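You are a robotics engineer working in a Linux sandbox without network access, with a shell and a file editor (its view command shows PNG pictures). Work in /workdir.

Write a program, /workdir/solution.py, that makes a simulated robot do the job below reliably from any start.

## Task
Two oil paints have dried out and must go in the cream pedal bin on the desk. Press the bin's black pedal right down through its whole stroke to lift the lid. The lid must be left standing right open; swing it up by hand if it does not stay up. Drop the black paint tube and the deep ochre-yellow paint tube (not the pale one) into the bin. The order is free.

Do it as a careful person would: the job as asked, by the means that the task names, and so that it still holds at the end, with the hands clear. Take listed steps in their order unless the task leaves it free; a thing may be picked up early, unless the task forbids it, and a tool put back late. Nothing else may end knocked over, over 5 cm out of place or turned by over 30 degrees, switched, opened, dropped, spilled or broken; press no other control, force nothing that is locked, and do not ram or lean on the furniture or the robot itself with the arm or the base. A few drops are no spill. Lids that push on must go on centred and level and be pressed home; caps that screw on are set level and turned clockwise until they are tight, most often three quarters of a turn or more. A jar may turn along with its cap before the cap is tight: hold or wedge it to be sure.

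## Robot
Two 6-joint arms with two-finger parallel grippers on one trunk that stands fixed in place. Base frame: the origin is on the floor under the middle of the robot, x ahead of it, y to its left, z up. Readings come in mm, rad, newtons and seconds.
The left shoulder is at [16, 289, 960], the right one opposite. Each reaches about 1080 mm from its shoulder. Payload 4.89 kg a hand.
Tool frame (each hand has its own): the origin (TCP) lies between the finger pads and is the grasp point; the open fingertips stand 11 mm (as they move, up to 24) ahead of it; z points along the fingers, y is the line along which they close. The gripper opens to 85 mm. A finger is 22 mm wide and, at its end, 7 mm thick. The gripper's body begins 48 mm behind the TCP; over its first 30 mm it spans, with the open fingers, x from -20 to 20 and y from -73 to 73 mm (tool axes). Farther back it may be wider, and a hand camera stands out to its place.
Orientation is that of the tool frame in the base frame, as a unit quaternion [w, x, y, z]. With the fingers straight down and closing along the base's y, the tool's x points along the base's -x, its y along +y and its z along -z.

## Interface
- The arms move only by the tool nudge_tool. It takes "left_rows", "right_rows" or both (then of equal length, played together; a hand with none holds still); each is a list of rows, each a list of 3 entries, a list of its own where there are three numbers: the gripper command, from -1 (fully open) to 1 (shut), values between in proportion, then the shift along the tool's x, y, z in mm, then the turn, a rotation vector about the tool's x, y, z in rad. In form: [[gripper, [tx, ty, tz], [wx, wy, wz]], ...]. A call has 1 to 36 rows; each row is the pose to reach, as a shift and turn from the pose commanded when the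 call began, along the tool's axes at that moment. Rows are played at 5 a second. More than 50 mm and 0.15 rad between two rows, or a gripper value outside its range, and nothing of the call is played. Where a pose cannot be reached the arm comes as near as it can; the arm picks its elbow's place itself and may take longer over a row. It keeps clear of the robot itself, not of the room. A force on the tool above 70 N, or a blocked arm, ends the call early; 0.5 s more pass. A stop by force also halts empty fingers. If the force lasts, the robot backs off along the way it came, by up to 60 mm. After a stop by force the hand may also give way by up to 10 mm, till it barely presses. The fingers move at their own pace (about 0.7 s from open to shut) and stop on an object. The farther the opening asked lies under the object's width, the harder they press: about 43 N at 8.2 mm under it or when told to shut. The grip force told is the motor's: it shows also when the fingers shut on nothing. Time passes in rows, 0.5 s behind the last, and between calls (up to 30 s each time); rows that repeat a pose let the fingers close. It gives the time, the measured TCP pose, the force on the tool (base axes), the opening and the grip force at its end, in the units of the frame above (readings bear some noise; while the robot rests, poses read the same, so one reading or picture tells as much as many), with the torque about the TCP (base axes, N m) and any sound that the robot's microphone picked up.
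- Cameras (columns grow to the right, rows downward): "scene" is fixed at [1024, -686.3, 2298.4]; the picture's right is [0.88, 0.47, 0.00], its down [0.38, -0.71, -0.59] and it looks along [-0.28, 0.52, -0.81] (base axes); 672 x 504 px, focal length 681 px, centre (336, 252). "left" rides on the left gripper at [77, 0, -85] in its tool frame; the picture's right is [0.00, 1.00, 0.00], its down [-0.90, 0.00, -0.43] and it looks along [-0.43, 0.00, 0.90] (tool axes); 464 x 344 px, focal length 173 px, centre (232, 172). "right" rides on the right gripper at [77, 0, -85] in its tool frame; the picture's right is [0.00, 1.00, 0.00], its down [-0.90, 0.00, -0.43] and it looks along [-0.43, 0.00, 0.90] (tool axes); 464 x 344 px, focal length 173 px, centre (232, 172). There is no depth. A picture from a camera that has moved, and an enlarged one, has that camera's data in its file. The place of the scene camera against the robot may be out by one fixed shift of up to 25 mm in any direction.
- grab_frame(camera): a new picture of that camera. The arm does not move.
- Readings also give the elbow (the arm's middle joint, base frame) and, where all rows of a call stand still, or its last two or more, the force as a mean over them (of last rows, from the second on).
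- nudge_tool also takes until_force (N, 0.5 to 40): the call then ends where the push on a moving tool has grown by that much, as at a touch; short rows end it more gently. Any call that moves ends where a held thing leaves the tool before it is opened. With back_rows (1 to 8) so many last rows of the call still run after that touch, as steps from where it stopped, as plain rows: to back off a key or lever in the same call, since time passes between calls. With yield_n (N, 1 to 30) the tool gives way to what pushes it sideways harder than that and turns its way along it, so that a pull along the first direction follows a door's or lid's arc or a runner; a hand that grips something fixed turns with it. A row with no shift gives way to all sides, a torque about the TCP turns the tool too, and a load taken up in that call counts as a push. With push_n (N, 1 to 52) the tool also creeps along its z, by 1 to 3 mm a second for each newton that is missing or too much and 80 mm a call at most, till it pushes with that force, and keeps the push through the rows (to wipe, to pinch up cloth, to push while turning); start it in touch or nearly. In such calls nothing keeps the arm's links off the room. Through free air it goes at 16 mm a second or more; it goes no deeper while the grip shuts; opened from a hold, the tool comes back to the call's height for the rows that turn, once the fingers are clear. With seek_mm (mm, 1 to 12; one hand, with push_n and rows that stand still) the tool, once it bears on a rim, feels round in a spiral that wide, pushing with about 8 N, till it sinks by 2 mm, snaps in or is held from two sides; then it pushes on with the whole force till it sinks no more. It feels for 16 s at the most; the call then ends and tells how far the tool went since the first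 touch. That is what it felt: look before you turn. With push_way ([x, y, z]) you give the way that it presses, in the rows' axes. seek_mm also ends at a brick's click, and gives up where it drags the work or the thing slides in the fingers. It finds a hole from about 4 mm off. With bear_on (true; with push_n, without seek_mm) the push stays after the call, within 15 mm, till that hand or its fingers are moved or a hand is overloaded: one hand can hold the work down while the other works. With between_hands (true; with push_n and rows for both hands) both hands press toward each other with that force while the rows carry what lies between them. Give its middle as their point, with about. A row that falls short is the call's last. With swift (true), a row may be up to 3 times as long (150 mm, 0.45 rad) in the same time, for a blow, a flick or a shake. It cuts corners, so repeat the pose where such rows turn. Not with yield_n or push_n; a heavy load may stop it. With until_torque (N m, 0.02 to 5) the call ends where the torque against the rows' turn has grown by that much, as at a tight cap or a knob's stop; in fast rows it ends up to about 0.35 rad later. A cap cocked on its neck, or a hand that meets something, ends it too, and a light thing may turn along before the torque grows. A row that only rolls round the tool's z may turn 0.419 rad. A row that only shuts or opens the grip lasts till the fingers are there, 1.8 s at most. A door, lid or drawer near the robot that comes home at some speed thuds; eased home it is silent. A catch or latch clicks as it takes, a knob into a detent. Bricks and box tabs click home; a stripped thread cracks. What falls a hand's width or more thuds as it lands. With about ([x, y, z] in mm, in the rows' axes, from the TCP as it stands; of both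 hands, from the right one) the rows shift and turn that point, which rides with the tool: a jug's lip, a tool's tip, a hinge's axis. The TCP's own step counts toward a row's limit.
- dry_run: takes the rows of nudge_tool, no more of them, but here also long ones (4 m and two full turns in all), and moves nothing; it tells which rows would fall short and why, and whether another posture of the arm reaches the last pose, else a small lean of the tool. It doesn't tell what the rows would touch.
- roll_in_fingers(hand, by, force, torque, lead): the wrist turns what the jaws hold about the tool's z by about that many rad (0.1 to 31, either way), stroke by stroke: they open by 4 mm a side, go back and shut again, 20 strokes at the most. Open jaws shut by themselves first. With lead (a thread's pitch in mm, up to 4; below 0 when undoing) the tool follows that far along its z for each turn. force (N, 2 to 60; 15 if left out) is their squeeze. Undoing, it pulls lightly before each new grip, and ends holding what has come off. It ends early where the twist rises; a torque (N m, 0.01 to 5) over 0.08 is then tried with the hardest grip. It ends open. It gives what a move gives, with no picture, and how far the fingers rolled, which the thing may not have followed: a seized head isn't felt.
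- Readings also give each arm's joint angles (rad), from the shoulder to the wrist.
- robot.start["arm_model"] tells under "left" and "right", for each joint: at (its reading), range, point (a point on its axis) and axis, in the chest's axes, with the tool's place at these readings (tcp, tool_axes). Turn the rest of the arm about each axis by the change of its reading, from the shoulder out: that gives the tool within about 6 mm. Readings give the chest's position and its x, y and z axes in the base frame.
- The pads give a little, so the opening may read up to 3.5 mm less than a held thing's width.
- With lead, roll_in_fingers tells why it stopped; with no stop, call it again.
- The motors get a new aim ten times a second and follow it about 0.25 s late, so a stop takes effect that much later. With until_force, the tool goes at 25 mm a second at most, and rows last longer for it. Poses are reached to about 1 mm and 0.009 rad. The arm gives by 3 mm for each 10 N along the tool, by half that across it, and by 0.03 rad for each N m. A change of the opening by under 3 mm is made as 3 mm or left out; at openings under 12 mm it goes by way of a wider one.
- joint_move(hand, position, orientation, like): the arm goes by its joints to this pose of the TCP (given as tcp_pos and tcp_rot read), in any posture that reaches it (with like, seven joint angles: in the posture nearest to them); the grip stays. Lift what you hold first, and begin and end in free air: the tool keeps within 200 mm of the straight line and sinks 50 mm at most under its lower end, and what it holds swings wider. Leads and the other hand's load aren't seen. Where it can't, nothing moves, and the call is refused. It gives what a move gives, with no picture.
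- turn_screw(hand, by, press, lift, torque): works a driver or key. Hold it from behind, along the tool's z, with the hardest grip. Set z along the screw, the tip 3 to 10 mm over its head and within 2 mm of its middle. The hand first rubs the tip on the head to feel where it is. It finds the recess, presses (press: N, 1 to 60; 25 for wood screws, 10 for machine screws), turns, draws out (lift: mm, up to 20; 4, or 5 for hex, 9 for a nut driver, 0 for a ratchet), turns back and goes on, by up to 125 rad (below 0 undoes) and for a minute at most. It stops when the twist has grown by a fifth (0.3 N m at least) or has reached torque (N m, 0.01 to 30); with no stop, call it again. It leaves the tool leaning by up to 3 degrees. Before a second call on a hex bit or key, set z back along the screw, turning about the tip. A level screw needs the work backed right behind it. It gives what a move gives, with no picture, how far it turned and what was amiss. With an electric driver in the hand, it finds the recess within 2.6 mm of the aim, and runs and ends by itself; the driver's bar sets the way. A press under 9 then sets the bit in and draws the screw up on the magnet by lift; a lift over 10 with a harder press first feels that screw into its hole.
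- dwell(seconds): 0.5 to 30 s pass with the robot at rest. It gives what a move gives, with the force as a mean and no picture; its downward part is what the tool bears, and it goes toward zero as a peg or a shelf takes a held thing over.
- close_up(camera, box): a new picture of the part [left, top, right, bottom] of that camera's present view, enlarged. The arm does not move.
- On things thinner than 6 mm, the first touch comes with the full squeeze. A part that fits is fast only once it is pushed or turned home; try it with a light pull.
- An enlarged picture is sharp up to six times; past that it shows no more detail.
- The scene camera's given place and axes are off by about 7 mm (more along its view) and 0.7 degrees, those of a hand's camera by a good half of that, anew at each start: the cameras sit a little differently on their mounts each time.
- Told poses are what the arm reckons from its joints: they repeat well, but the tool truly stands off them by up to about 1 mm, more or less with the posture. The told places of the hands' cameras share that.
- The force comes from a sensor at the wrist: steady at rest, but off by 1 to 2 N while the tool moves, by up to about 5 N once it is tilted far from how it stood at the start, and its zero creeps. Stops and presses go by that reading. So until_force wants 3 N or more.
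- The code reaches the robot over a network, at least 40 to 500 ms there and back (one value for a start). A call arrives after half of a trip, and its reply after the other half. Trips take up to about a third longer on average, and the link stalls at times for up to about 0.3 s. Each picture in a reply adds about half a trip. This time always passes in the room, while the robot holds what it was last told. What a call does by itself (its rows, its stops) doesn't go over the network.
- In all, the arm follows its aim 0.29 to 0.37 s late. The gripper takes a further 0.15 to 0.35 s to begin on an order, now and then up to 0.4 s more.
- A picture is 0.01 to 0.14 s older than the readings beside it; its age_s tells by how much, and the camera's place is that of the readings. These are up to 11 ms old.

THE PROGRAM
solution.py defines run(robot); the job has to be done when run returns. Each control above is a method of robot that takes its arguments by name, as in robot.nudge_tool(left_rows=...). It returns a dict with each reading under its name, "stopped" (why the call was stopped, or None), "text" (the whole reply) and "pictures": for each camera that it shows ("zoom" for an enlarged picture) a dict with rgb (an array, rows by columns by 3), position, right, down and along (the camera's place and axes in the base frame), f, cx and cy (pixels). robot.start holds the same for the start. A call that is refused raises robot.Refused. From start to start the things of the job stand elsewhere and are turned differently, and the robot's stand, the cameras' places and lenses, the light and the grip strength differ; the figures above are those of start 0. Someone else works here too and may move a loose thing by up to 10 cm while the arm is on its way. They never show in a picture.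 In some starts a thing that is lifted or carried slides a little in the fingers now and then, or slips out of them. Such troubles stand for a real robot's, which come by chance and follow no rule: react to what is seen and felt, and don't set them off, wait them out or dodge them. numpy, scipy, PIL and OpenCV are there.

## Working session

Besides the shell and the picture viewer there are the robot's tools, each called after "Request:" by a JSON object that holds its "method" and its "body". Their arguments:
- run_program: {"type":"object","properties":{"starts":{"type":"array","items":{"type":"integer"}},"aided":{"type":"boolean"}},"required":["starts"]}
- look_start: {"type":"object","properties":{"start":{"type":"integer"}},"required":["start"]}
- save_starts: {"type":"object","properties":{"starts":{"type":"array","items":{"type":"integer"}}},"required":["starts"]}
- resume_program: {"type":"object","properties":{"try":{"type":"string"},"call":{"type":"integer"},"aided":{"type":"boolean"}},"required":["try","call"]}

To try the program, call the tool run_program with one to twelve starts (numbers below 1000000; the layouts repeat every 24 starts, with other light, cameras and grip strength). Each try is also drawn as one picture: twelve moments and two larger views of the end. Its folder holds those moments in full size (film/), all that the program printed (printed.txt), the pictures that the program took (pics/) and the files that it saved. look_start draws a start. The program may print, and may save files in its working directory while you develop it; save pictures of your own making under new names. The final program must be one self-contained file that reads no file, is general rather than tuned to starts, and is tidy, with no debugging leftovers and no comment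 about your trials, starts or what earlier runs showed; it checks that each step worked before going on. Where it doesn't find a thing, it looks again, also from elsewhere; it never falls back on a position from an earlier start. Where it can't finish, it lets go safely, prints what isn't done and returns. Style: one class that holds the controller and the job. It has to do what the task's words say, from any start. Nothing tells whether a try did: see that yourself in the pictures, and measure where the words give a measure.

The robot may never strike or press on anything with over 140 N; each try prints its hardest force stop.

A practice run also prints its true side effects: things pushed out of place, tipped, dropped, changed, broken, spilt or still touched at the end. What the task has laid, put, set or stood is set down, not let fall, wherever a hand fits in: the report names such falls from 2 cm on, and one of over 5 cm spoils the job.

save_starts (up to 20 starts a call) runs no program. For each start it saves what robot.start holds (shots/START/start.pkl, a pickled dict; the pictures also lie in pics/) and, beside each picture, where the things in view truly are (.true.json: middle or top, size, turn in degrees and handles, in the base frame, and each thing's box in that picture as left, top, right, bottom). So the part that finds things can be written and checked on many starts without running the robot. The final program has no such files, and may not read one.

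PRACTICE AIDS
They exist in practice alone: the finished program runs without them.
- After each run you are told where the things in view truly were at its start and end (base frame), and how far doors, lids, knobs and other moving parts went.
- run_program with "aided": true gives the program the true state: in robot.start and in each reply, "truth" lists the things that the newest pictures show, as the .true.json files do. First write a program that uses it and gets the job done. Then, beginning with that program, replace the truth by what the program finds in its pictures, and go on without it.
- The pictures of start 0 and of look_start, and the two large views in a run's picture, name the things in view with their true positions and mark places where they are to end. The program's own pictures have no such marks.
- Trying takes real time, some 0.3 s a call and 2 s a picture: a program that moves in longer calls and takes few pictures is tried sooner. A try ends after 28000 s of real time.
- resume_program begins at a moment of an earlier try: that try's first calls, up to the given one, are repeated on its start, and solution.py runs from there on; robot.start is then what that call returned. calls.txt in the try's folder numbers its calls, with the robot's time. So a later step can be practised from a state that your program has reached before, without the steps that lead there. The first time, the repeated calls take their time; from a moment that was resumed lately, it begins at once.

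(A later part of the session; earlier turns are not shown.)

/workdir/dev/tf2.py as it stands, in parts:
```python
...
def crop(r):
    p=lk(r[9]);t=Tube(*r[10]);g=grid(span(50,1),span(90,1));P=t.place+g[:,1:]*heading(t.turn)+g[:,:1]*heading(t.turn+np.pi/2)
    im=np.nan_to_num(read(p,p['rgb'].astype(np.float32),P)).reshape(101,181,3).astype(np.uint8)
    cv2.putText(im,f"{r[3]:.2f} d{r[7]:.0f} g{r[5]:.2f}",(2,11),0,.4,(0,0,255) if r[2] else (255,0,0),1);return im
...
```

```bash
cd /workdir && sed -n 471,880p solution.py
```

```text
def area_in_bin(picture, pose, colour):
    """The area on the bin's floor that is ochre, or for black that is covered by anything."""
    x, y = np.meshgrid(span(120, 2), span(120, 2), indexing="ij")
    spots = from_bin(pose, np.stack([x, y, np.full_like(x, FLOOR_Z)], -1))
    top = cv2.GaussianBlur(read(picture, log_colours(picture), spots), (0, 0), 0.8)
    lever = (x > 45) & (abs(y) < 26)
    floor = (np.hypot(x, y) < 108) & ~lever & np.isfinite(top).all(-1)
    if floor.mean() < 0.1:
        return 0
    if colour == "ochre":
        red, _, blue = np.moveaxis(top - np.median(top[floor], axis=0), -1, 0)
        marks = (red - blue > 0.5) & (red > 0)
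    else:
        edges = np.hypot(*np.gradient(top[..., 1])) > 0.06
        marks = binary_opening(binary_closing(edges, np.ones((3, 3))), np.ones((7, 7)))
    return 4 * (marks & floor).sum()


class PaintDisposal:
    """Plans and makes the moves of both arms, and does the job with them."""

    def __init__(self, robot):
        self.robot = robot
        self.readings = robot.start
        self.random = np.random.default_rng(0)
        self.opening = dict.fromkeys(HANDS, FULL_OPENING)
        self.load = dict.fromkeys(HANDS, NO_BALLS)
        self.rest = {hand: self.joints(hand) for hand in HANDS}
        self.press = None
        self.grasp = None
        self.hints = {colour: [] for colour in COLOURS}
        self.bin = None
        self.lid = 0.0
        self.pedal_pressed = False
        self.lid_swung = False
        self.carried = set()
        self.troubled = False

    # ---------------------------------------------------------------- readings

    def joints(self, hand):
        return np.delete(self.readings[hand + "_joint angles"], 2)

    def pose(self, hand):
        w, x, y, z = self.readings[hand + "_tcp_rot"]
        axes = Rotation.from_quat([x, y, z, w]).as_matrix()
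        return np.array(self.readings[hand + "_tcp_pos"]), axes

    def force(self, hand):
        return np.array(self.readings[hand + "_wrist_force"])

    def hand_balls(self, hand):
        return np.vstack([BODY_BALLS, finger_balls(self.opening[hand]), self.load[hand]])

    # ---------------------------------------------------------------- planning

    def sample(self, count, *ranges):
        return [self.random.uniform(low, high, count) for low, high in ranges]

    def clearance(self, hand, joints, balls=None, lid=None, beside=None, pedal=True):
        """The least gap between an arm and the desk, the bin or the rest of the robot.

        beside lists postures of the other arm to keep clear of, instead of its present one.
        """
        centres, radii = cover(hand, joints, self.hand_balls(hand) if balls is None else balls)
        gaps = [centres[..., 2] - DESK_Z,
                np.hypot(centres[..., 0] - MAST_X, centres[..., 1]) - MAST_RADIUS]
        if self.bin is not None:
            gaps += bin_distance(self.bin, self.lid if lid is None else lid, centres)[:2 + pedal]
        other = OTHER[hand]
        for posture in [self.joints(other)] if beside is None else beside:
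            gaps.append(ball_distance(centres, *cover(other, posture, self.hand_balls(other))) - 25)
        gap = (np.minimum.reduce(gaps) - radii).min(-1)
        inner, outer = slice(INNER_BALLS), slice(len(ARM_BALLS) + 2, None)
        own = ball_distance(centres[..., outer, :], centres[..., inner, :], radii[inner])
        return np.minimum(gap, 3 * ((own - radii[outer]).min(-1) - 30))

    def best_stroke(self, hand, tcps, axes, cost, origin=None, least=10, ample=40, beside=None,
                    **scene):
        """Of many runs of poses (tcps[run, step]), the cheapest that is in reach and clear.

        The other arm is taken to be at rest, unless beside lists its postures.
        """
        joints = inverse(hand, tcps, axes)
        origin = self.joints(hand) if origin is None else origin
        beside = [self.rest[OTHER[hand]]] if beside is None else beside
        smooth = (abs(np.diff(joints, axis=1)) < 0.9).all((1, 2)) & np.isfinite(joints).all((1, 2))
        slack = np.minimum(joints - JOINT_LOW, JOINT_HIGH - joints).min(1)
        cost = (cost + 0.25 * np.linalg.norm((joints[:, 0] - origin) * JOINT_WEIGHT, axis=-1)
                + (np.maximum(0.3 - slack, 0) ** 2).sum(-1) * 8)
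        order = np.flatnonzero(smooth & np.isfinite(cost))
        order = order[np.argsort(cost[order])]
        best = None
        for start in range(0, len(order), 150):
            batch = order[start:start + 150]
            if best is not None and best.cost < cost[batch[0]]:
                break
            gap = self.clearance(hand, joints[batch], beside=beside, **scene).min(-1)
            total = cost[batch] + 3 * np.maximum(1 - gap / ample, 0) ** 2
            total[gap < least] = np.inf
            if total.min() < (np.inf if best is None else best.cost):
                best = Stroke(total.min(), hand, joints[batch[total.argmin()]])
        return best

    def route(self, hand, goal, toll=None):
        """Joint angles along a short and clear way to goal, or None; toll prices TCP places."""
        start = self.joints(hand)
        low, high = np.minimum(JOINT_LOW, start) - 1e-6, np.maximum(JOINT_HIGH, start) + 1e-6
        ends = self.clearance(hand, np.array([start, goal]))

        def path(bends, count):
            t = np.linspace(0, 1, count)[:, None]
            detour = np.sin(np.pi * t * [1, 2, 3]) @ bends
            return np.clip(start + t * (goal - start) + detour, low, high)

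        def price(bends):
            joints = path(bends, 19)
            tcp = forward(hand, joints)[0]
            lack = np.maximum(1 - self.clearance(hand, joints[:, 1:-1]) / 65, 0)
            return (np.linalg.norm(np.diff(joints, axis=1) * JOINT_WEIGHT, axis=-1).sum(-1)
                    + np.linalg.norm(np.diff(tcp, axis=1), axis=-1).sum(-1) / 500
                    + 20 * (lack ** 2).mean(-1) + 6 * lack.max(-1) ** 2
                    + (0 if toll is None else toll(tcp).mean(-1)))

        bends = np.zeros((3, 6))
        if toll is None and self.clearance(hand, path(bends, 60)).min() > min(50, ends.min() - 3):
            return path(bends, 60)
        for boldness in (0.25, 0.5, 0.8):
            bends, spread = np.zeros((3, 6)), boldness / np.array([[1], [2], [4]]) * np.ones(6)
            for _ in range(14):
                trials = bends + spread * self.random.normal(size=(60, 3, 6))
                trials[0] = bends
                elite = trials[np.argsort(price(trials))[:8]]
                bends, spread = elite.mean(0), 0.5 * spread + 0.5 * elite.std(0)
            if self.clearance(hand, path(bends, 90)).min() > min(20, ends.min() - 5):
                return path(bends, 90)
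        return None

    def plan_view(self, hand, target, turn, spread, rises, distances):
        """A pose whose camera sees target past the fingers, from about the direction turn."""
        off, rise, distance, roll, nod = self.sample(
            2500, (-spread, spread), rises, distances, (-np.pi, np.pi), (-0.15, 0.25))
        back = heading(turn + off, rise)
        axes = tool_axes(-back, roll) @ rotation(nod[:, None] * Y)
        tcps = target + back * distance[:, None] - axes @ HAND_CAMERA
        cost = 0.5 * (off / spread) ** 2 + (distance - distances[0]) / 300 + 5 * (nod - 0.18) ** 2
        return self.best_stroke(hand, tcps[:, None], axes[:, None], cost, least=45, ample=100)

    def plan_press(self, hand):
        """Poses of the shut hand: clear of the pedal, over it, on it and right down."""
        lean, tilt, roll, across = self.sample(
            2500, (-1.4, 1.4), (0.3, 1.1), (-np.pi, np.pi), (-20, 20))
        axes = tool_axes(-heading(self.bin.turn + lean, np.pi / 2 - tilt), roll)
        touch = from_bin(self.bin, PEDAL_TOP + 3 * X + across[:, None] * Y) - leading_tip(axes, -UP)
        tcps = np.stack([touch + 40 * UP - 45 * axes[..., 2], touch + 20 * UP, touch,
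                         touch - (PEDAL_STROKE + 3) * UP], 1)
        fingers_in_view = np.maximum(axes[:, 2, 0], 0)
        cost = tilt ** 2 + (across / 40) ** 2 + 3 * fingers_in_view
        return self.best_stroke(hand, tcps, axes[:, None], cost, least=14, balls=bare_hand(0),
                                lid=0.0, pedal=False)

    def plan_swing(self, hand, by_tab, beside=None):
        """Poses of the shut hand that swing the lid right open, by its tab or by its underside."""
        count = 16000 if by_tab else 6000
        off, veer, rise, dip, roll = self.sample(
            count, (-1.1, 1.1), (-0.55, 0.55), (-0.6, 0.5), (-0.45, 0.2), (-np.pi, np.pi))
        if by_tab:
            angles = np.radians([-5, -5, 0, 10, 20, 30, 40, 50, 60, 70, 78, 86, 94])
            out, across, above = np.full(count, TAB_REACH - 11), np.zeros(count), TAB_STEP
            off, rise = 0.7 * off, 0.4 * abs(rise)
            cost = off ** 2
        else:
            angles = np.radians([56, 56, 68, 78, 86, 94])
            (out, across), above = self.sample(count, (100, 228), (-85, 85)), 0.0
            cost = ((228 - out) / 110) ** 2 + (across / 110) ** 2 + 0.6 * (off ** 2 + rise ** 2)
            cost[np.hypot(out - LID_RADIUS, across) > LID_RADIUS - 25] = np.inf
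        share = (angles - angles[0]) / (angles[-1] - angles[0])
        z = heading(self.bin.turn + np.pi + off[:, None] + veer[:, None] * share,
                    rise[:, None] + dip[:, None] * share)
        axes = tool_axes(z, roll[:, None])
        push = heading(self.bin.turn + np.pi, np.pi / 2 - angles)
        spots = on_lid(angles, out[:, None], across[:, None], above)
        tcps = from_bin(self.bin, spots) - leading_tip(axes, push)
        tcps[:, 0] -= z[:, 0] * (60 if by_tab else 15)
        tcps[:, -1] += LID_OVERRUN * push[-1]
        lids = np.maximum(angles, 0 if by_tab else LID_BY_PEDAL)[:, None]
        return self.best_stroke(hand, tcps, axes, cost + veer ** 2 + dip ** 2, balls=bare_hand(0),
                                lid=lids, beside=beside)

    def plan_grasp(self, hand, tube):
        """Poses of the open hand: well over a tube, just over it and round it."""
        count = 9000
        grip, skew, pitch, cant = self.sample(count, (-34, 2), (-0.55, 0.55), (-1, 1), (-0.4, 0.4))
        easy = np.where(np.arange(count) < count // 2, 0.3, 1)
        grip, skew, cant = (grip + 18) * easy - 18, skew * easy, cant * easy
        turn = tube.turn + skew + np.pi * self.random.integers(2, size=count)
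        axes = (rotation(turn[:, None] * UP) @ rotation(cant[:, None] * X)
                @ rotation((np.pi + pitch)[:, None] * Y))
        z = axes[..., 2]
        tcp = tube.place + grip[:, None] * heading(tube.turn) - (tip_reach(TUBE_WIDTH) - 11) * z
        tcp[:, 2] = DESK_Z + grasp_height(axes)
        tcps = np.stack([tcp + 60 * UP - 55 * z, tcp + 30 * UP - 10 * z, tcp], 1)
        cost = pitch ** 2 + 5 * skew ** 2 + 10 * cant ** 2 + ((grip + 18) / 25) ** 2
        return self.best_stroke(hand, tcps, axes[:, None], cost, least=8, ample=35,
                                balls=bare_hand(TUBE_OPENING))

    def plan_drop(self, hand, load, origin=None):
        """A pose that holds the load low over the bin's mouth, free to fall from the fingers."""
        turn, rise, cant, side, radius, height = self.sample(
            6000, (-2, 2), (-np.pi / 2, -0.05), (-0.25, 0.25), (-np.pi, np.pi), (0, 45), (35, 150))
        flip = np.pi * self.random.integers(2, size=len(turn))
        axes = tool_axes(heading(turn, rise), cant + flip)
        middle = self.bin.place + radius[:, None] * heading(side) + (RIM_Z + height)[:, None] * UP
        tcps = middle - apply(axes, load[:, :3].mean(0))
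        cost = (radius / 40) ** 2 + height / 120 + 0.3 * (rise + np.pi / 2) ** 2 + 3 * cant ** 2
        balls = np.vstack([BODY_BALLS, finger_balls(TUBE_OPENING), load])
        return self.best_stroke(hand, tcps[:, None], axes[:, None], cost, origin=origin, least=14,
                                balls=balls)

    def plan_rest(self, hand):
        """A pose in which the hand hangs at its own side, away from the work."""
        x, y, z, turn = self.sample(300, (250, 450), (380, 600), (1150, 1300), (-np.pi, np.pi))
        tcps = np.stack([x, y, z], -1) * MIRROR[hand]
        axes = rotation(turn[:, None] * UP) @ rotation(np.pi * Y)
        cost = ((x - 330) ** 2 + (y - 480) ** 2) / 100 ** 2
        return self.best_stroke(hand, tcps[:, None], axes[:, None], cost, least=40, ample=120,
                                beside=[])

    # ---------------------------------------------------------------- moving

    def nudge(self, hand, shifts, turns, **options):
        """Plays rows in the tool's axes, and tells whether they ran to their end."""
        grip = 1 - 2 * self.opening[hand] / FULL_OPENING
        rows = [[grip, shift.tolist(), turn.tolist()] for shift, turn in zip(shifts, turns)]
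        self.readings = self.robot.nudge_tool(**{hand + "_rows": rows}, **options)
        return not self.readings["stopped"]

    def grip(self, hand, opening):
        if opening != self.opening[hand]:
            self.opening[hand] = opening
            self.nudge(hand, np.zeros((2, 3)), np.zeros((2, 3)))

    def shift(self, hand, way, step, **options):
        """Moves a hand on from its last aim, along way in base axes, by step a row."""
        count = min(int(np.ceil(np.linalg.norm(way) / step)), CALL_ROWS)
        shifts = np.linspace(0, 1, count + 1)[1:, None] * (way @ self.pose(hand)[1])
        return self.nudge(hand, shifts, np.zeros_like(shifts), **options)

    def play(self, hand, postures, pace=1.0, **options):
        """Leads the tool through the poses of these postures, starting and ending gently."""
        tcps, axes, _ = forward(hand, np.vstack([self.joints(hand), postures]))
        turns = Rotation.from_matrix(axes)
        steps = np.maximum(np.linalg.norm(np.diff(tcps, axis=0), axis=1) / ROW_SHIFT,
                           (turns[:-1].inv() * turns[1:]).magnitude() / ROW_TURN)
        way = np.concatenate([[0], np.cumsum(steps + 1e-6)])
        speeds = np.concatenate([[0.5], np.ones(int(way[-1] / pace)), [0.5]])
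        marks = np.minimum(way[-1] * np.cumsum(speeds) / speeds.sum(), way[-1])
        tcps = np.column_stack([np.interp(marks, way, column) for column in tcps.T])
        turns = Slerp(way, turns)(marks)
        while len(tcps):
            tcp, axes = self.pose(hand)
            vectors = (Rotation.from_matrix(axes.T) * turns).as_rotvec()
            fitting = np.cumprod(np.linalg.norm(vectors, axis=1) < CALL_TURN).sum()
            count = np.clip(fitting, 1, CALL_ROWS)
            if not self.nudge(hand, (tcps[:count] - tcp) @ axes, vectors[:count], **options):
                return False
            tcps = tcps[count:]
            turns = turns[count:] if len(tcps) else None
        return True

    def follow(self, hand, postures, pace=1.0):
        """Plays a path through free air, and checks that the hand arrives."""
        arrived = self.play(hand, postures, pace)
        require(arrived, f"the {hand} arm was stopped ({self.readings['stopped']})")
        miss = np.linalg.norm(self.pose(hand)[0] - forward(hand, postures[-1])[0])
        require(miss < 15, f"the {hand} arm fell short")

    def travel(self, hand, goal, pace=1.0, toll=None):
        if abs(self.joints(hand) - goal).max() > 0.01:
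            postures = require(self.route(hand, goal, toll), f"no clear way for the {hand} arm")
            self.follow(hand, postures, pace)

    def park(self, hand):
        if abs(self.joints(hand) - self.rest[hand]).max() > 0.05:
            self.travel(hand, self.rest[hand])

    def begin(self, stroke, opening):
        """Takes the other arm to its rest, and this one to the first pose of a stroke."""
        self.park(OTHER[stroke.hand])
        self.opening[stroke.hand] = opening
        self.travel(stroke.hand, stroke.joints[0])
        return stroke.hand

    # ---------------------------------------------------------------- looking

    def look(self, camera, box=None):
        """A new picture, or a box of it enlarged, with a mask of what the robot hides."""
        if box is None:
            picture = dict(self.robot.grab_frame(camera=camera)["pictures"][camera])
        else:
            picture = dict(self.robot.close_up(camera=camera, box=box)["pictures"]["zoom"])
        for key in ("position", "right", "down", "along"):
            picture[key] = np.array(picture[key], float)
        picture["hidden"] = np.zeros(picture["rgb"].shape[:2], bool)
        for hand in HANDS:
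            balls = np.vstack([self.hand_balls(hand), PALM_BALLS])
            centres, radii = cover(hand, self.joints(hand), balls)
            picture["hidden"] |= ball_mask(picture, centres, radii + (0 if hand == camera else 8))
        return picture

    def view(self, target, *bounds):
        """Points whichever hand does it best at target, and gives that hand, or None."""
        stroke = cheapest(self.plan_view(hand, target, *bounds) for hand in HANDS)
        return stroke and self.begin(stroke, FULL_OPENING)

    def sight_bin(self):
        """Finds the bin roughly: with the scene camera, or else with a hand's from high up."""
        for way in (None, 0.0, 0.7, -0.7):
            camera = "scene" if way is None else self.view(
                800 * heading(way) + 950 * UP, way + np.pi, 0.5, (0.8, 1.1), (650, 800))
            if not camera:
                continue
            picture = self.look(camera)
            place, fit = locate_bin(picture, free_height=camera == "scene")
            if fit > BIN_SEEN:
                pose, fit = locate_pedal(picture, place, ALL_TURNS, with_tab=self.lid == 0)
                turn = pose.turn if fit > PEDAL_SEEN else bearing(-place)
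                self.bin = Bin(place * [1, 1, 0], turn)
                picture["position"] -= place * UP
                self.note_tubes(picture)
                for hand in HANDS:
                    self.rest[hand] = require(self.plan_rest(hand), "no room for an arm").joints[0]
                return
        raise RuntimeError("the bin is not in sight")

    def survey_bin(self):
        """Measures the place and turn of the bin with a hand's camera, and sees if it is open."""
        if self.bin is None:
            self.sight_bin()
        for aside in (0, 0.8, -0.8):
            turn = self.bin.turn + aside
            target = self.bin.place + 60 * heading(turn) + 1000 * UP
            hand = self.view(target, turn, 0.8, (0.65, 0.95), (500, 640))
            if not hand:
                continue
            picture = self.look(hand)
            place, fit = locate_bin(picture, self.bin.place)
            pose, pedal_fit = locate_pedal(picture, place, ALL_TURNS)
            share = mouth_share(picture, place)
            if fit > BIN_SEEN and pedal_fit > PEDAL_SEEN and np.isfinite(share):
                self.bin, self.lid = pose, LID_OPEN if share > 0.6 else 0.0
                self.lid_swung = self.lid_swung and share > 0.6
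                self.note_tubes(picture)
                return
        self.bin = None
        raise RuntimeError("the bin's pedal is not in sight")

    def spot_tubes(self, picture, colour, middle, reach, least):
        """Tubes of a colour that a picture shows on the desk, the likeliest first."""
        picture = dict(picture, hidden=picture["hidden"] | bin_mask(picture, self.bin, self.lid))
        cell, count = (4, 24) if max(reach) > 150 else (2, 48)
        turns = np.linspace(0, 2 * np.pi, count, endpoint=False)
        tubes = locate_tubes(picture, colour, middle, reach, cell, turns)
        return [tube for tube in tubes if tube.score > least]

    def note_tubes(self, picture):
        """Notes where a picture hints at tubes, to look there first."""
        for colour, hints in self.hints.items():
            hints += self.spot_tubes(picture, colour, 700 * X, (450, 900), TUBE_HINTED)

    def find_tube(self, colour):
        """Seeks a tube with the hands' cameras: where it was glimpsed, then all round the bin."""
        self.note_tubes(self.look("scene"))
        hints, found = self.hints[colour], []
        ahead = bearing(self.bin.place)
        hints += [Tube(self.bin.place + distance * heading(ahead + side * turn), 0, 0)
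                  for distance, turn in ((300, 1.4), (520, 1.55), (280, 0.6), (260, 2.6))
                  for side in (1, -1)]
        while hints and not any(tube.score > TUBE_SURE[colour] for tube in found):
            target = np.append(likeliest(hints).place[:2], TUBE_Z)
            hints[:] = [hint for hint in hints if level_distance(hint.place, target) > 70]
            hand = self.view(target, bearing(-target), 1.0, (0.9, 1.45), (420, 540))
            if hand:
                found += self.spot_tubes(self.look(hand), colour, target, (320, 320), TUBE_SEEN)
        return likeliest(found)

    def lies_in_bin(self, colour):
        """Looks down into the bin for a tube."""
        floor = self.bin.place + FLOOR_Z * UP
        hand = require(self.view(floor, bearing(-floor), 3, (1.42, 1.57), (460, 590)),
                       "no hand can look into the bin")
        picture = self.look(hand)
        require(mouth_share(picture, self.bin.place) > 0.8, "the bin's mouth is not below the hand")
        pixels = project(picture, floor + BIN_RADIUS * heading(ALL_TURNS))
        box = np.clip([pixels.min(0), pixels.max(0)], 0, picture["hidden"].shape[::-1])
        enlarged = self.look(hand, box.astype(int).ravel().tolist())
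        return area_in_bin(enlarged, self.bin, colour) > AREA_IN_BIN[colour]

    # ---------------------------------------------------------------- opening the bin

    def choose_hands(self):
        """The strokes for the pedal and for the lid; of the same hand if no pair can reach."""
        presses = [stroke for stroke in map(self.plan_press, HANDS) if stroke]
        require(len(presses) > 0, "the pedal is out of reach")
        pairs = [(press, self.plan_swing(OTHER[press.hand], False, press.joints[[0, -1]]))
                 for press in presses]
        pairs = [pair for pair in pairs if pair[1]] or [(cheapest(presses), self.choose_tab())]
        return min(pairs, key=lambda pair: pair[0].cost + pair[1].cost)

    def choose_tab(self):
```

Request:
{"method": "run_program", "body": {"starts": [52001,52003,52005,52007,52009,52011,52013,52015,52017,52019,52021,52023]}}

```text
start 52001: the program ran to its end; ended at 168 s after 61 calls; force stops 0; side effects: none; picture: runs/022_start52001/film.png
truly, at the start (base frame, mm): rag bin pedal middle [727.0, 282.0, 819.0], turned to -0.0 degrees (shut 0.0, open 6.0); rag bin lid middle [818.0, 164.0, 1143.0], turned to -0.0 degrees (shut 0.0, open 94.0); oil paint tube middle [796.0, 431.0, 792.0], turned -85.0 degrees; rag bin middle [819.0, 163.0, 952.0], turned -142.0 degrees; oil paint tube middle [815.0, -206.0, 792.0], turned 107.0 degrees
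truly, at the end (base frame, mm): rag bin pedal middle [727.0, 282.0, 819.0], turned to -0.0 degrees (shut 0.0, open 6.0); rag bin lid middle [910.0, 46.0, 1254.0], turned to 94.0 degrees (shut 0.0, open 94.0); oil paint tube middle [837.0, 160.0, 819.0], turned -52.0 degrees; rag bin middle [819.0, 163.0, 952.0], turned -142.0 degrees; oil paint tube middle [808.0, 234.0, 810.0], turned 16.0 degrees
truly, parts that move: rag bin pedal turns from 0 (shut) to 6 (open) degrees: -0 at the start, -0 to 6.5 on the way, -0 at the end; rag bin lid turns from 0 (shut) to 94 (open) degrees: -0 at the start, -0 to 94 on the way, 94 at the end; desk first upper drawer slides from 0 (shut) to 336 (open) mm: 0 at the start, 0 to 0 on the way, 0 at the end; desk first lower drawer slides from 0 (shut) to 336 (open) mm: 0 at the start, 0 to 0 on the way, 0 at the end; desk second upper drawer slides from 0 (shut) to 336 (open) mm: 0 at the start, 0 to 0 on the way, 0 at the end; desk second lower drawer slides from 0 (shut) to 336 (open) mm: 0 at the start, 0 to 0 on the way, 0 at the end; table easel drawer slides from 0 (shut) to 120 (open) mm: 110 at the start, 110 to 110 on the way, 110 at the end
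The job is done.

start 52003: the program ran to its end; ended at 154 s after 61 calls; force stops 0; side effects: none; picture: runs/022_start52003/film.png
truly, at the start (base frame, mm): rag bin pedal middle [696.0, 142.0, 819.0], turned to -0.0 degrees (shut 0.0, open 6.0); rag bin lid middle [799.0, 35.0, 1143.0], turned to -0.0 degrees (shut 0.0, open 94.0); oil paint tube middle [905.0, 405.0, 792.0], turned -147.0 degrees; rag bin middle [800.0, 35.0, 952.0], turned -136.0 degrees; oil paint tube middle [825.0, -414.0, 792.0], turned 171.0 degrees
truly, at the end (base frame, mm): rag bin pedal middle [695.0, 142.0, 819.0], turned to -0.0 degrees (shut 0.0, open 6.0); rag bin lid middle [903.0, -72.0, 1254.0], turned to 94.0 degrees (shut 0.0, open 94.0); oil paint tube middle [803.0, -10.0, 810.0], turned 158.0 degrees; rag bin middle [800.0, 35.0, 952.0], turned -136.0 degrees; oil paint tube middle [794.0, 114.0, 810.0], turned 7.0 degrees
truly, parts that move: rag bin pedal turns from 0 (shut) to 6 (open) degrees: -0 at the start, -0 to 6.5 on the way, -0 at the end; rag bin lid turns from 0 (shut) to 94 (open) degrees: -0 at the start, -0 to 94 on the way, 94 at the end; desk first upper drawer slides from 0 (shut) to 336 (open) mm: 0 at the start, 0 to 0 on the way, 0 at the end; desk first lower drawer slides from 0 (shut) to 336 (open) mm: 0 at the start, 0 to 0 on the way, 0 at the end; sharpener shavings tray slides from 0 (shut) to 50 (open) mm: 0 at the start, 0 to 0 on the way, 0 at the end; desk second upper drawer slides from 0 (shut) to 336 (open) mm: 0 at the start, 0 to 0 on the way, 0 at the end; desk second lower drawer slides from 0 (shut) to 336 (open) mm: 0 at the start, 0 to 0 on the way, 0 at the end; table easel drawer slides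 from 0 (shut) to 120 (open) mm: 110 at the start, 110 to 110 on the way, 110 at the end
The job is done.

start 52005: the program ran to its end; ended at 175 s after 76 calls; force stops 0; side effects: none; picture: runs/022_start52005/film.png
truly, at the start (base frame, mm): rag bin pedal middle [795.0, 144.0, 819.0], turned to -0.0 degrees (shut 0.0, open 6.0); rag bin lid middle [933.0, 87.0, 1143.0], turned to -0.0 degrees (shut 0.0, open 94.0); oil paint tube middle [767.0, 333.0, 792.0], turned 12.0 degrees; rag bin middle [934.0, 87.0, 952.0], turned -112.0 degrees; oil paint tube middle [892.0, -218.0, 792.0], turned 160.0 degrees
truly, at the end (base frame, mm): rag bin pedal middle [795.0, 144.0, 819.0], turned to -0.0 degrees (shut 0.0, open 6.0); rag bin lid middle [1071.0, 31.0, 1254.0], turned to 94.0 degrees (shut 0.0, open 94.0); oil paint tube middle [987.0, 93.0, 810.0], turned -33.0 degrees; rag bin middle [934.0, 87.0, 952.0], turned -112.0 degrees; oil paint tube middle [987.0, 79.0, 827.0], turned 180.0 degrees
truly, parts that move: rag bin pedal turns from 0 (shut) to 6 (open) degrees: -0 at the start, -0 to 6.5 on the way, -0 at the end; rag bin lid turns from 0 (shut) to 94 (open) degrees: -0 at the start, -0 to 94 on the way, 94 at the end; desk first upper drawer slides from 0 (shut) to 336 (open) mm: 0 at the start, 0 to 0 on the way, 0 at the end; desk first lower drawer slides from 0 (shut) to 336 (open) mm: 0 at the start, 0 to 0 on the way, 0 at the end; desk second upper drawer slides from 0 (shut) to 336 (open) mm: 0 at the start, 0 to 0 on the way, 0 at the end; desk second lower drawer slides from 0 (shut) to 336 (open) mm: 0 at the start, 0 to 0 on the way, 0 at the end; table easel drawer slides from 0 (shut) to 120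 (open) mm: 110 at the start, 110 to 110 on the way, 110 at the end
Trouble: the fingers missed the black tube.
The job is done.

start 52007: the program ran to its end; ended at 167 s after 62 calls; force stops 0; side effects: none; picture: runs/022_start52007/film.png
truly, at the start (base frame, mm): rag bin pedal middle [821.0, -207.0, 819.0], turned to -0.0 degrees (shut 0.0, open 6.0); rag bin lid middle [938.0, -114.0, 1143.0], turned to -0.0 degrees (shut 0.0, open 94.0); oil paint tube middle [837.0, 271.0, 792.0], turned -152.0 degrees; rag bin middle [939.0, -113.0, 952.0], turned -52.0 degrees; oil paint tube middle [991.0, -360.0, 792.0], turned -176.0 degrees
truly, at the end (base frame, mm): rag bin pedal middle [821.0, -206.0, 819.0], turned to -0.0 degrees (shut 0.0, open 6.0); rag bin lid middle [1055.0, -22.0, 1254.0], turned to 94.0 degrees (shut 0.0, open 94.0); oil paint tube middle [962.0, -159.0, 816.0], turned 127.0 degrees; rag bin middle [939.0, -113.0, 952.0], turned -52.0 degrees; oil paint tube middle [952.0, -61.0, 818.0], turned -118.0 degrees
truly, parts that move: rag bin pedal turns from 0 (shut) to 6 (open) degrees: -0 at the start, -0 to 6.5 on the way, -0 at the end; rag bin lid turns from 0 (shut) to 94 (open) degrees: -0 at the start, -0 to 94 on the way, 94 at the end; desk second upper drawer slides from 0 (shut) to 336 (open) mm: 0 at the start, 0 to 0 on the way, 0 at the end; desk first upper drawer slides from 0 (shut) to 336 (open) mm: 0 at the start, 0 to 0 on the way, 0 at the end; desk second lower drawer slides from 0 (shut) to 336 (open) mm: 0 at the start, 0 to 0 on the way, 0 at the end; desk first lower drawer slides from 0 (shut) to 336 (open) mm: 0 at the start, 0 to 0 on the way, 0 at the end; table easel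 drawer slides from 0 (shut) to 120 (open) mm: 110 at the start, 110 to 110 on the way, 110 at the end
The job is done.

start 52009: the program ran to its end; ended at 183 s after 77 calls; force stops 0; side effects: none; picture: runs/022_start52009/film.png
truly, at the start (base frame, mm): rag bin pedal middle [662.0, 24.0, 819.0], turned to -0.0 degrees (shut 0.0, open 6.0); rag bin lid middle [781.0, 113.0, 1143.0], turned to -0.0 degrees (shut 0.0, open 94.0); oil paint tube middle [906.0, 434.0, 792.0], turned -176.0 degrees; rag bin middle [782.0, 114.0, 952.0], turned -53.0 degrees; oil paint tube middle [897.0, -190.0, 792.0], turned 83.0 degrees
truly, at the end (base frame, mm): rag bin pedal middle [663.0, 24.0, 819.0], turned to -0.0 degrees (shut 0.0, open 6.0); rag bin lid middle [901.0, 203.0, 1254.0], turned to 94.0 degrees (shut 0.0, open 94.0); oil paint tube middle [762.0, 101.0, 814.0], turned 123.0 degrees; rag bin middle [783.0, 114.0, 952.0], turned -53.0 degrees; oil paint tube middle [829.0, 186.0, 810.0], turned -39.0 degrees
truly, parts that move: rag bin pedal turns from 0 (shut) to 6 (open) degrees: -0 at the start, -0 to 6.5 on the way, -0 at the end; rag bin lid turns from 0 (shut) to 94 (open) degrees: -0 at the start, -0 to 94 on the way, 94 at the end; desk first upper drawer slides from 0 (shut) to 336 (open) mm: 0 at the start, 0 to 0 on the way, 0 at the end; desk first lower drawer slides from 0 (shut) to 336 (open) mm: 0 at the start, 0 to 0 on the way, 0 at the end; table easel drawer slides from 0 (shut) to 120 (open) mm: 110 at the start, 110 to 110 on the way, 110 at the end; desk second upper drawer slides from 0 (shut) to 336 (open) mm: 0 at the start, 0 to 0 on the way, 0 at the end
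Trouble: the right arm was stopped (stopped in row 6 (right hand): the held thing left the tool; the commanded pose is now the measured one).
The job is done.

start 52011: the program ran to its end; ended at 148 s after 61 calls; force stops 0; side effects: none; picture: runs/022_start52011/film.png
truly, at the start (base frame, mm): rag bin pedal middle [661.0, 28.0, 819.0], turned to -0.0 degrees (shut 0.0, open 6.0); rag bin lid middle [808.0, 4.0, 1143.0], turned to -0.0 degrees (shut 0.0, open 94.0); oil paint tube middle [746.0, 213.0, 792.0], turned 161.0 degrees; rag bin middle [809.0, 4.0, 952.0], turned -100.0 degrees; oil paint tube middle [980.0, -235.0, 792.0], turned 171.0 degrees
truly, at the end (base frame, mm): rag bin pedal middle [661.0, 28.0, 819.0], turned to -0.0 degrees (shut 0.0, open 6.0); rag bin lid middle [955.0, -21.0, 1254.0], turned to 94.0 degrees (shut 0.0, open 94.0); oil paint tube middle [799.0, -73.0, 816.0], turned 154.0 degrees; rag bin middle [809.0, 4.0, 952.0], turned -99.0 degrees; oil paint tube middle [810.0, 50.0, 819.0], turned -103.0 degrees
truly, parts that move: rag bin pedal turns from 0 (shut) to 6 (open) degrees: -0 at the start, -0 to 6.5 on the way, -0 at the end; rag bin lid turns from 0 (shut) to 94 (open) degrees: -0 at the start, -0 to 94 on the way, 94 at the end; desk first upper drawer slides from 0 (shut) to 336 (open) mm: 0 at the start, 0 to 0 on the way, 0 at the end; desk first lower drawer slides from 0 (shut) to 336 (open) mm: 0 at the start, 0 to 0 on the way, 0 at the end; desk second upper drawer slides from 0 (shut) to 336 (open) mm: 0 at the start, 0 to 0 on the way, 0 at the end; table easel drawer slides from 0 (shut) to 120 (open) mm: 110 at the start, 110 to 110 on the way, 110 at the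 end
The job is done.

start 52013: the program ran to its end; ended at 138 s after 57 calls; force stops 0; side effects: none; picture: runs/022_start52013/film.png
truly, at the start (base frame, mm): rag bin pedal middle [656.0, -49.0, 819.0], turned to -0.0 degrees (shut 0.0, open 6.0); rag bin lid middle [798.0, -6.0, 1143.0], turned to -0.0 degrees (shut 0.0, open 94.0); oil paint tube middle [857.0, 255.0, 792.0], turned -17.0 degrees; rag bin middle [799.0, -5.0, 952.0], turned -73.0 degrees; oil paint tube middle [990.0, -194.0, 792.0], turned 87.0 degrees
truly, at the end (base frame, mm): rag bin pedal middle [656.0, -50.0, 819.0], turned to -0.0 degrees (shut 0.0, open 6.0); rag bin lid middle [941.0, 38.0, 1254.0], turned to 94.0 degrees (shut 0.0, open 94.0); oil paint tube middle [810.0, -13.0, 816.0], turned -39.0 degrees; rag bin middle [799.0, -6.0, 952.0], turned -73.0 degrees; oil paint tube middle [797.0, -65.0, 810.0], turned 131.0 degrees
truly, parts that move: rag bin pedal turns from 0 (shut) to 6 (open) degrees: -0 at the start, -0 to 6.5 on the way, -0 at the end; rag bin lid turns from 0 (shut) to 94 (open) degrees: -0 at the start, -0 to 94 on the way, 94 at the end; desk first upper drawer slides from 0 (shut) to 336 (open) mm: 0 at the start, 0 to 0 on the way, 0 at the end; desk first lower drawer slides from 0 (shut) to 336 (open) mm: 0 at the start, 0 to 0 on the way, 0 at the end; table easel drawer slides from 0 (shut) to 120 (open) mm: 110 at the start, 110 to 110 on the way, 110 at the end
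The job is done.

start 52015: the program ran to its end; ended at 165 s after 61 calls; force stops 0; side effects: none; picture: runs/022_start52015/film.png
truly, at the start (base frame, mm): rag bin pedal middle [703.0, 149.0, 819.0], turned to -0.0 degrees (shut 0.0, open 6.0); rag bin lid middle [834.0, 78.0, 1143.0], turned to -0.0 degrees (shut 0.0, open 94.0); oil paint tube middle [1036.0, 368.0, 792.0], turned 27.0 degrees; rag bin middle [835.0, 78.0, 952.0], turned -118.0 degrees; oil paint tube middle [925.0, -239.0, 792.0], turned 120.0 degrees
truly, at the end (base frame, mm): rag bin pedal middle [703.0, 149.0, 819.0], turned to -0.0 degrees (shut 0.0, open 6.0); rag bin lid middle [965.0, 8.0, 1254.0], turned to 94.0 degrees (shut 0.0, open 94.0); oil paint tube middle [845.0, 77.0, 816.0], turned -19.0 degrees; rag bin middle [835.0, 78.0, 952.0], turned -118.0 degrees; oil paint tube middle [829.0, 140.0, 825.0], turned -134.0 degrees
truly, parts that move: rag bin pedal turns from 0 (shut) to 6 (open) degrees: -0 at the start, -0 to 6.5 on the way, -0 at the end; rag bin lid turns from 0 (shut) to 94 (open) degrees: -0 at the start, -0 to 94 on the way, 94 at the end; desk first upper drawer slides from 0 (shut) to 336 (open) mm: 0 at the start, 0 to 0 on the way, 0 at the end; desk first lower drawer slides from 0 (shut) to 336 (open) mm: 0 at the start, 0 to 0 on the way, 0 at the end; table easel drawer slides from 0 (shut) to 120 (open) mm: 110 at the start, 110 to 110 on the way, 110 at the end; desk second upper drawer slides from 0 (shut) to 336 (open) mm: 0 at the start, 0 to 0 on the way, 0 at the end; desk second lower drawer slides from 0 (shut) to 336 (open) mm: 0 at the start, 0 to 0 on the way, 0 at the end
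The job is done.

start 52017: the program ran to its end; ended at 142 s after 56 calls; force stops 0; side effects: none; picture: runs/022_start52017/film.png
truly, at the start (base frame, mm): rag bin pedal middle [458.0, 662.0, 819.0], turned to -0.0 degrees (shut 0.0, open 6.0); rag bin lid middle [604.0, 634.0, 1143.0], turned to -0.0 degrees (shut 0.0, open 94.0); oil paint tube middle [394.0, 751.0, 792.0], turned -147.0 degrees; rag bin middle [605.0, 634.0, 952.0], turned -101.0 degrees; oil paint tube middle [986.0, 325.0, 792.0], turned 128.0 degrees
truly, at the end (base frame, mm): rag bin pedal middle [458.0, 661.0, 819.0], turned to -0.0 degrees (shut 0.0, open 6.0); rag bin lid middle [751.0, 605.0, 1254.0], turned to 94.0 degrees (shut 0.0, open 94.0); oil paint tube middle [596.0, 648.0, 816.0], turned -174.0 degrees; rag bin middle [605.0, 633.0, 952.0], turned -101.0 degrees; oil paint tube middle [633.0, 586.0, 816.0], turned -37.0 degrees
truly, parts that move: rag bin pedal turns from 0 (shut) to 6 (open) degrees: -0 at the start, -0 to 6.5 on the way, -0 at the end; rag bin lid turns from 0 (shut) to 94 (open) degrees: -0 at the start, -0 to 94 on the way, 94 at the end; desk first upper drawer slides from 0 (shut) to 336 (open) mm: 0 at the start, 0 to 0 on the way, 0 at the end; desk first lower drawer slides from 0 (shut) to 336 (open) mm: 0 at the start, 0 to 0 on the way, 0 at the end; desk second upper drawer slides from 0 (shut) to 336 (open) mm: 0 at the start, 0 to 0 on the way, 0 at the end; desk second lower drawer slides from 0 (shut) to 336 (open) mm: 0 at the start, 0 to 0 on the way, 0 at the end; pochade box clasp turns from 0 (shut) to 90 (open) degrees: -0 at the start, -0 to -0 on the way, -0 at the end; table easel drawer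 slides from 0 (shut) to 120 (open) mm: 110 at the start, 110 to 110 on the way, 110 at the end
The job is done.

start 52019: the program ran to its end; ended at 155 s after 60 calls; force stops 0; side effects: none; picture: runs/022_start52019/film.png
truly, at the start (base frame, mm): rag bin pedal middle [759.0, 54.0, 819.0], turned to -0.0 degrees (shut 0.0, open 6.0); rag bin lid middle [906.0, 32.0, 1143.0], turned to -0.0 degrees (shut 0.0, open 94.0); oil paint tube middle [762.0, 311.0, 792.0], turned -84.0 degrees; rag bin middle [907.0, 32.0, 952.0], turned -99.0 degrees; oil paint tube middle [998.0, -275.0, 792.0], turned 137.0 degrees
truly, at the end (base frame, mm): rag bin pedal middle [760.0, 53.0, 819.0], turned to -0.0 degrees (shut 0.0, open 6.0); rag bin lid middle [1055.0, 11.0, 1254.0], turned to 94.0 degrees (shut 0.0, open 94.0); oil paint tube middle [936.0, 2.0, 816.0], turned -46.0 degrees; rag bin middle [908.0, 32.0, 952.0], turned -98.0 degrees; oil paint tube middle [930.0, 114.0, 816.0], turned 166.0 degrees
truly, parts that move: rag bin pedal turns from 0 (shut) to 6 (open) degrees: -0 at the start, -0 to 6.5 on the way, -0 at the end; rag bin lid turns from 0 (shut) to 94 (open) degrees: -0 at the start, -0 to 94 on the way, 94 at the end; desk first upper drawer slides from 0 (shut) to 336 (open) mm: 0 at the start, 0 to 0 on the way, 0 at the end; desk first lower drawer slides from 0 (shut) to 336 (open) mm: 0 at the start, 0 to 0 on the way, 0 at the end; desk second upper drawer slides from 0 (shut) to 336 (open) mm: 0 at the start, 0 to 0 on the way, 0 at the end; desk second lower drawer slides from 0 (shut) to 336 (open) mm: 0 at the start, 0 to 0 on the way, 0 at the end
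The job is done.

start 52021: the program ran to its end; ended at 170 s after 62 calls; force stops 0; side effects: none; picture: runs/022_start52021/film.png
truly, at the start (base frame, mm): rag bin pedal middle [723.0, -128.0, 819.0], turned to -0.0 degrees (shut 0.0, open 6.0); rag bin lid middle [824.0, -19.0, 1143.0], turned to -0.0 degrees (shut 0.0, open 94.0); oil paint tube middle [829.0, 354.0, 792.0], turned 167.0 degrees; rag bin middle [825.0, -18.0, 952.0], turned -43.0 degrees; oil paint tube middle [759.0, -297.0, 792.0], turned 157.0 degrees
truly, at the end (base frame, mm): rag bin pedal middle [724.0, -129.0, 819.0], turned to -0.0 degrees (shut 0.0, open 6.0); rag bin lid middle [926.0, 90.0, 1254.0], turned to 94.0 degrees (shut 0.0, open 94.0); oil paint tube middle [890.0, 17.0, 810.0], turned 143.0 degrees; rag bin middle [825.0, -19.0, 952.0], turned -43.0 degrees; oil paint tube middle [815.0, 4.0, 816.0], turned -106.0 degrees
truly, parts that move: rag bin pedal turns from 0 (shut) to 6 (open) degrees: -0 at the start, -0 to 6.5 on the way, -0 at the end; rag bin lid turns from 0 (shut) to 94 (open) degrees: -0 at the start, -0 to 94 on the way, 94 at the end; desk first upper drawer slides from 0 (shut) to 336 (open) mm: 0 at the start, 0 to 0 on the way, 0 at the end; desk first lower drawer slides from 0 (shut) to 336 (open) mm: 0 at the start, 0 to 0 on the way, 0 at the end; desk second upper drawer slides from 0 (shut) to 336 (open) mm: 0 at the start, 0 to 0 on the way, 0 at the end; desk second lower drawer slides from 0 (shut) to 336 (open) mm: 0 at the start, 0 to 0 on the way, 0 at the end; table easel drawer slides from 0 (shut) to 120 (open) mm: 110 at the start, 110 to 110 on the way, 110 at the end
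The job is done.

start 52023: the program ran to its end; ended at 238 s after 95 calls; force stops 0; side effects: none; picture: runs/022_start52023/film.png
truly, at the start (base frame, mm): rag bin pedal middle [697.0, -92.0, 819.0], turned to -0.0 degrees (shut 0.0, open 6.0); rag bin lid middle [808.0, 7.0, 1143.0], turned to -0.0 degrees (shut 0.0, open 94.0); oil paint tube middle [838.0, 397.0, 792.0], turned -33.0 degrees; rag bin middle [809.0, 8.0, 952.0], turned -48.0 degrees; oil paint tube middle [782.0, -214.0, 792.0], turned 14.0 degrees
truly, at the end (base frame, mm): rag bin pedal middle [697.0, -92.0, 819.0], turned to -0.0 degrees (shut 0.0, open 6.0); rag bin lid middle [920.0, 106.0, 1254.0], turned to 94.0 degrees (shut 0.0, open 94.0); oil paint tube middle [809.0, 2.0, 816.0], turned -56.0 degrees; rag bin middle [809.0, 7.0, 952.0], turned -48.0 degrees; oil paint tube middle [809.0, 50.0, 816.0], turned 129.0 degrees
truly, parts that move: rag bin pedal turns from 0 (shut) to 6 (open) degrees: -0 at the start, -0 to 6.5 on the way, -0 at the end; rag bin lid turns from 0 (shut) to 94 (open) degrees: -0 at the start, -0 to 94 on the way, 94 at the end; desk first upper drawer slides from 0 (shut) to 336 (open) mm: 0 at the start, 0 to 0 on the way, 0 at the end; desk first lower drawer slides from 0 (shut) to 336 (open) mm: 0 at the start, 0 to 0 on the way, 0 at the end; desk second upper drawer slides from 0 (shut) to 336 (open) mm: 0 at the start, 0 to 0 on the way, 0 at the end; desk second lower drawer slides from 0 (shut) to 336 (open) mm: 0 at the start, 0 to 0 on the way, 0 at the end; table easel drawer slides from 0 (shut) to 120 (open) mm: 110 at the start, 110 to 110 on the way, 110 at the end
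Trouble: the fingers missed the ochre tube.
Trouble: the right arm was stopped (stopped in row 5 (right hand): the held thing left the tool; the commanded pose is now the measured one).
The job is done.
```

```bash
cd /workdir && cmp solution.py dev/final_v1.py && cmp solution.py runs/022_start52023/solution.py && cmp solution.py runs/019_start1000/solution.py && echo identical
echo slips; grep -c "left the tool" runs/019_*/printed.txt runs/020_*/printed.txt runs/022_*/printed.txt | grep -v ':0'
echo other; grep -H "Trouble" runs/019_*/printed.txt runs/020_*/printed.txt runs/022_*/printed.txt | grep -v "left the tool"
echo done; grep -l "The job is done" runs/019_*/printed.txt runs/020_*/printed.txt runs/022_*/printed.txt | wc -l
python - <<'E'
from PIL import Image, ImageDraw
import glob
ds=sorted(glob.glob('runs/022_*'))
W,H=300,225
im=Image.new('RGB',(W*6,H*4))
for i,d in enumerate(ds):
    f=Image.open(d+'/film.png').crop((53,600,587,1000)).resize((W,H))
    z=Image.open(sorted(glob.glob(d+'/pics/*zoom.png'))[-1]).resize((W,H))
    ImageDraw.Draw(f).text((4,4),d[-5:],fill='red')
    im.paste(f,((i%3)*2*W,(i//3)*H)); im.paste(z,(((i%3)*2+1)*W,(i//3)*H))
im.save('dev/vend.png')
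E
for s in 020_start1022 022_start52005 022_start52023; do echo $s; ls runs/$s/pics | grep png | tr '\n' ' '; echo; done
```

```text
identical
slips
runs/019_start1008/printed.txt:1
runs/020_start1014/printed.txt:2
runs/020_start1015/printed.txt:4
runs/020_start1023/printed.txt:2
runs/022_start52009/printed.txt:1
runs/022_start52023/printed.txt:1
other
runs/019_start1002/printed.txt:Trouble: the fingers missed the ochre tube.
runs/020_start1017/printed.txt:Trouble: the fingers met something beside the black tube.
runs/020_start1022/printed.txt:Trouble: the fingers missed the black tube.
runs/022_start52005/printed.txt:Trouble: the fingers missed the black tube.
runs/022_start52023/printed.txt:Trouble: the fingers missed the ochre tube.
done
36
020_start1022
000_left.png 000_right.png 000_scene.png 001_scene.png 003_right.png 007_left.png 011_left.png 028_left.png 029_scene.png 032_left.png 034_left.png 052_left.png 053_scene.png 055_left.png 058_left.png 067_left.png 074_right.png 075_zoom.png 076_scene.png 080_right.png 082_right.png 092_right.png 095_right.png 096_zoom.png 100_left.png 
022_start52005
000_left.png 000_right.png 000_scene.png 001_scene.png 005_left.png 008_left.png 026_left.png 027_scene.png 030_left.png 032_left.png 049_left.png 050_scene.png 053_left.png 055_left.png 065_left.png 070_left.png 071_zoom.png 072_scene.png 074_left.png 078_right.png 088_right.png 093_left.png 094_zoom.png 097_left.png 
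022_start52023
000_left.png 000_right.png 000_scene.png 001_scene.png 005_right.png 010_left.png 032_right.png 033_scene.png 037_left.png 040_left.png 051_left.png 054_left.png 055_zoom.png 056_scene.png 060_left.png 064_right.png 081_right.png 082_scene.png 084_right.png 087_right.png 098_right.png 099_scene.png 101_right.png 103_right.png 111_right.png 115_right.png 116_zoom.png 119_right.png 
```

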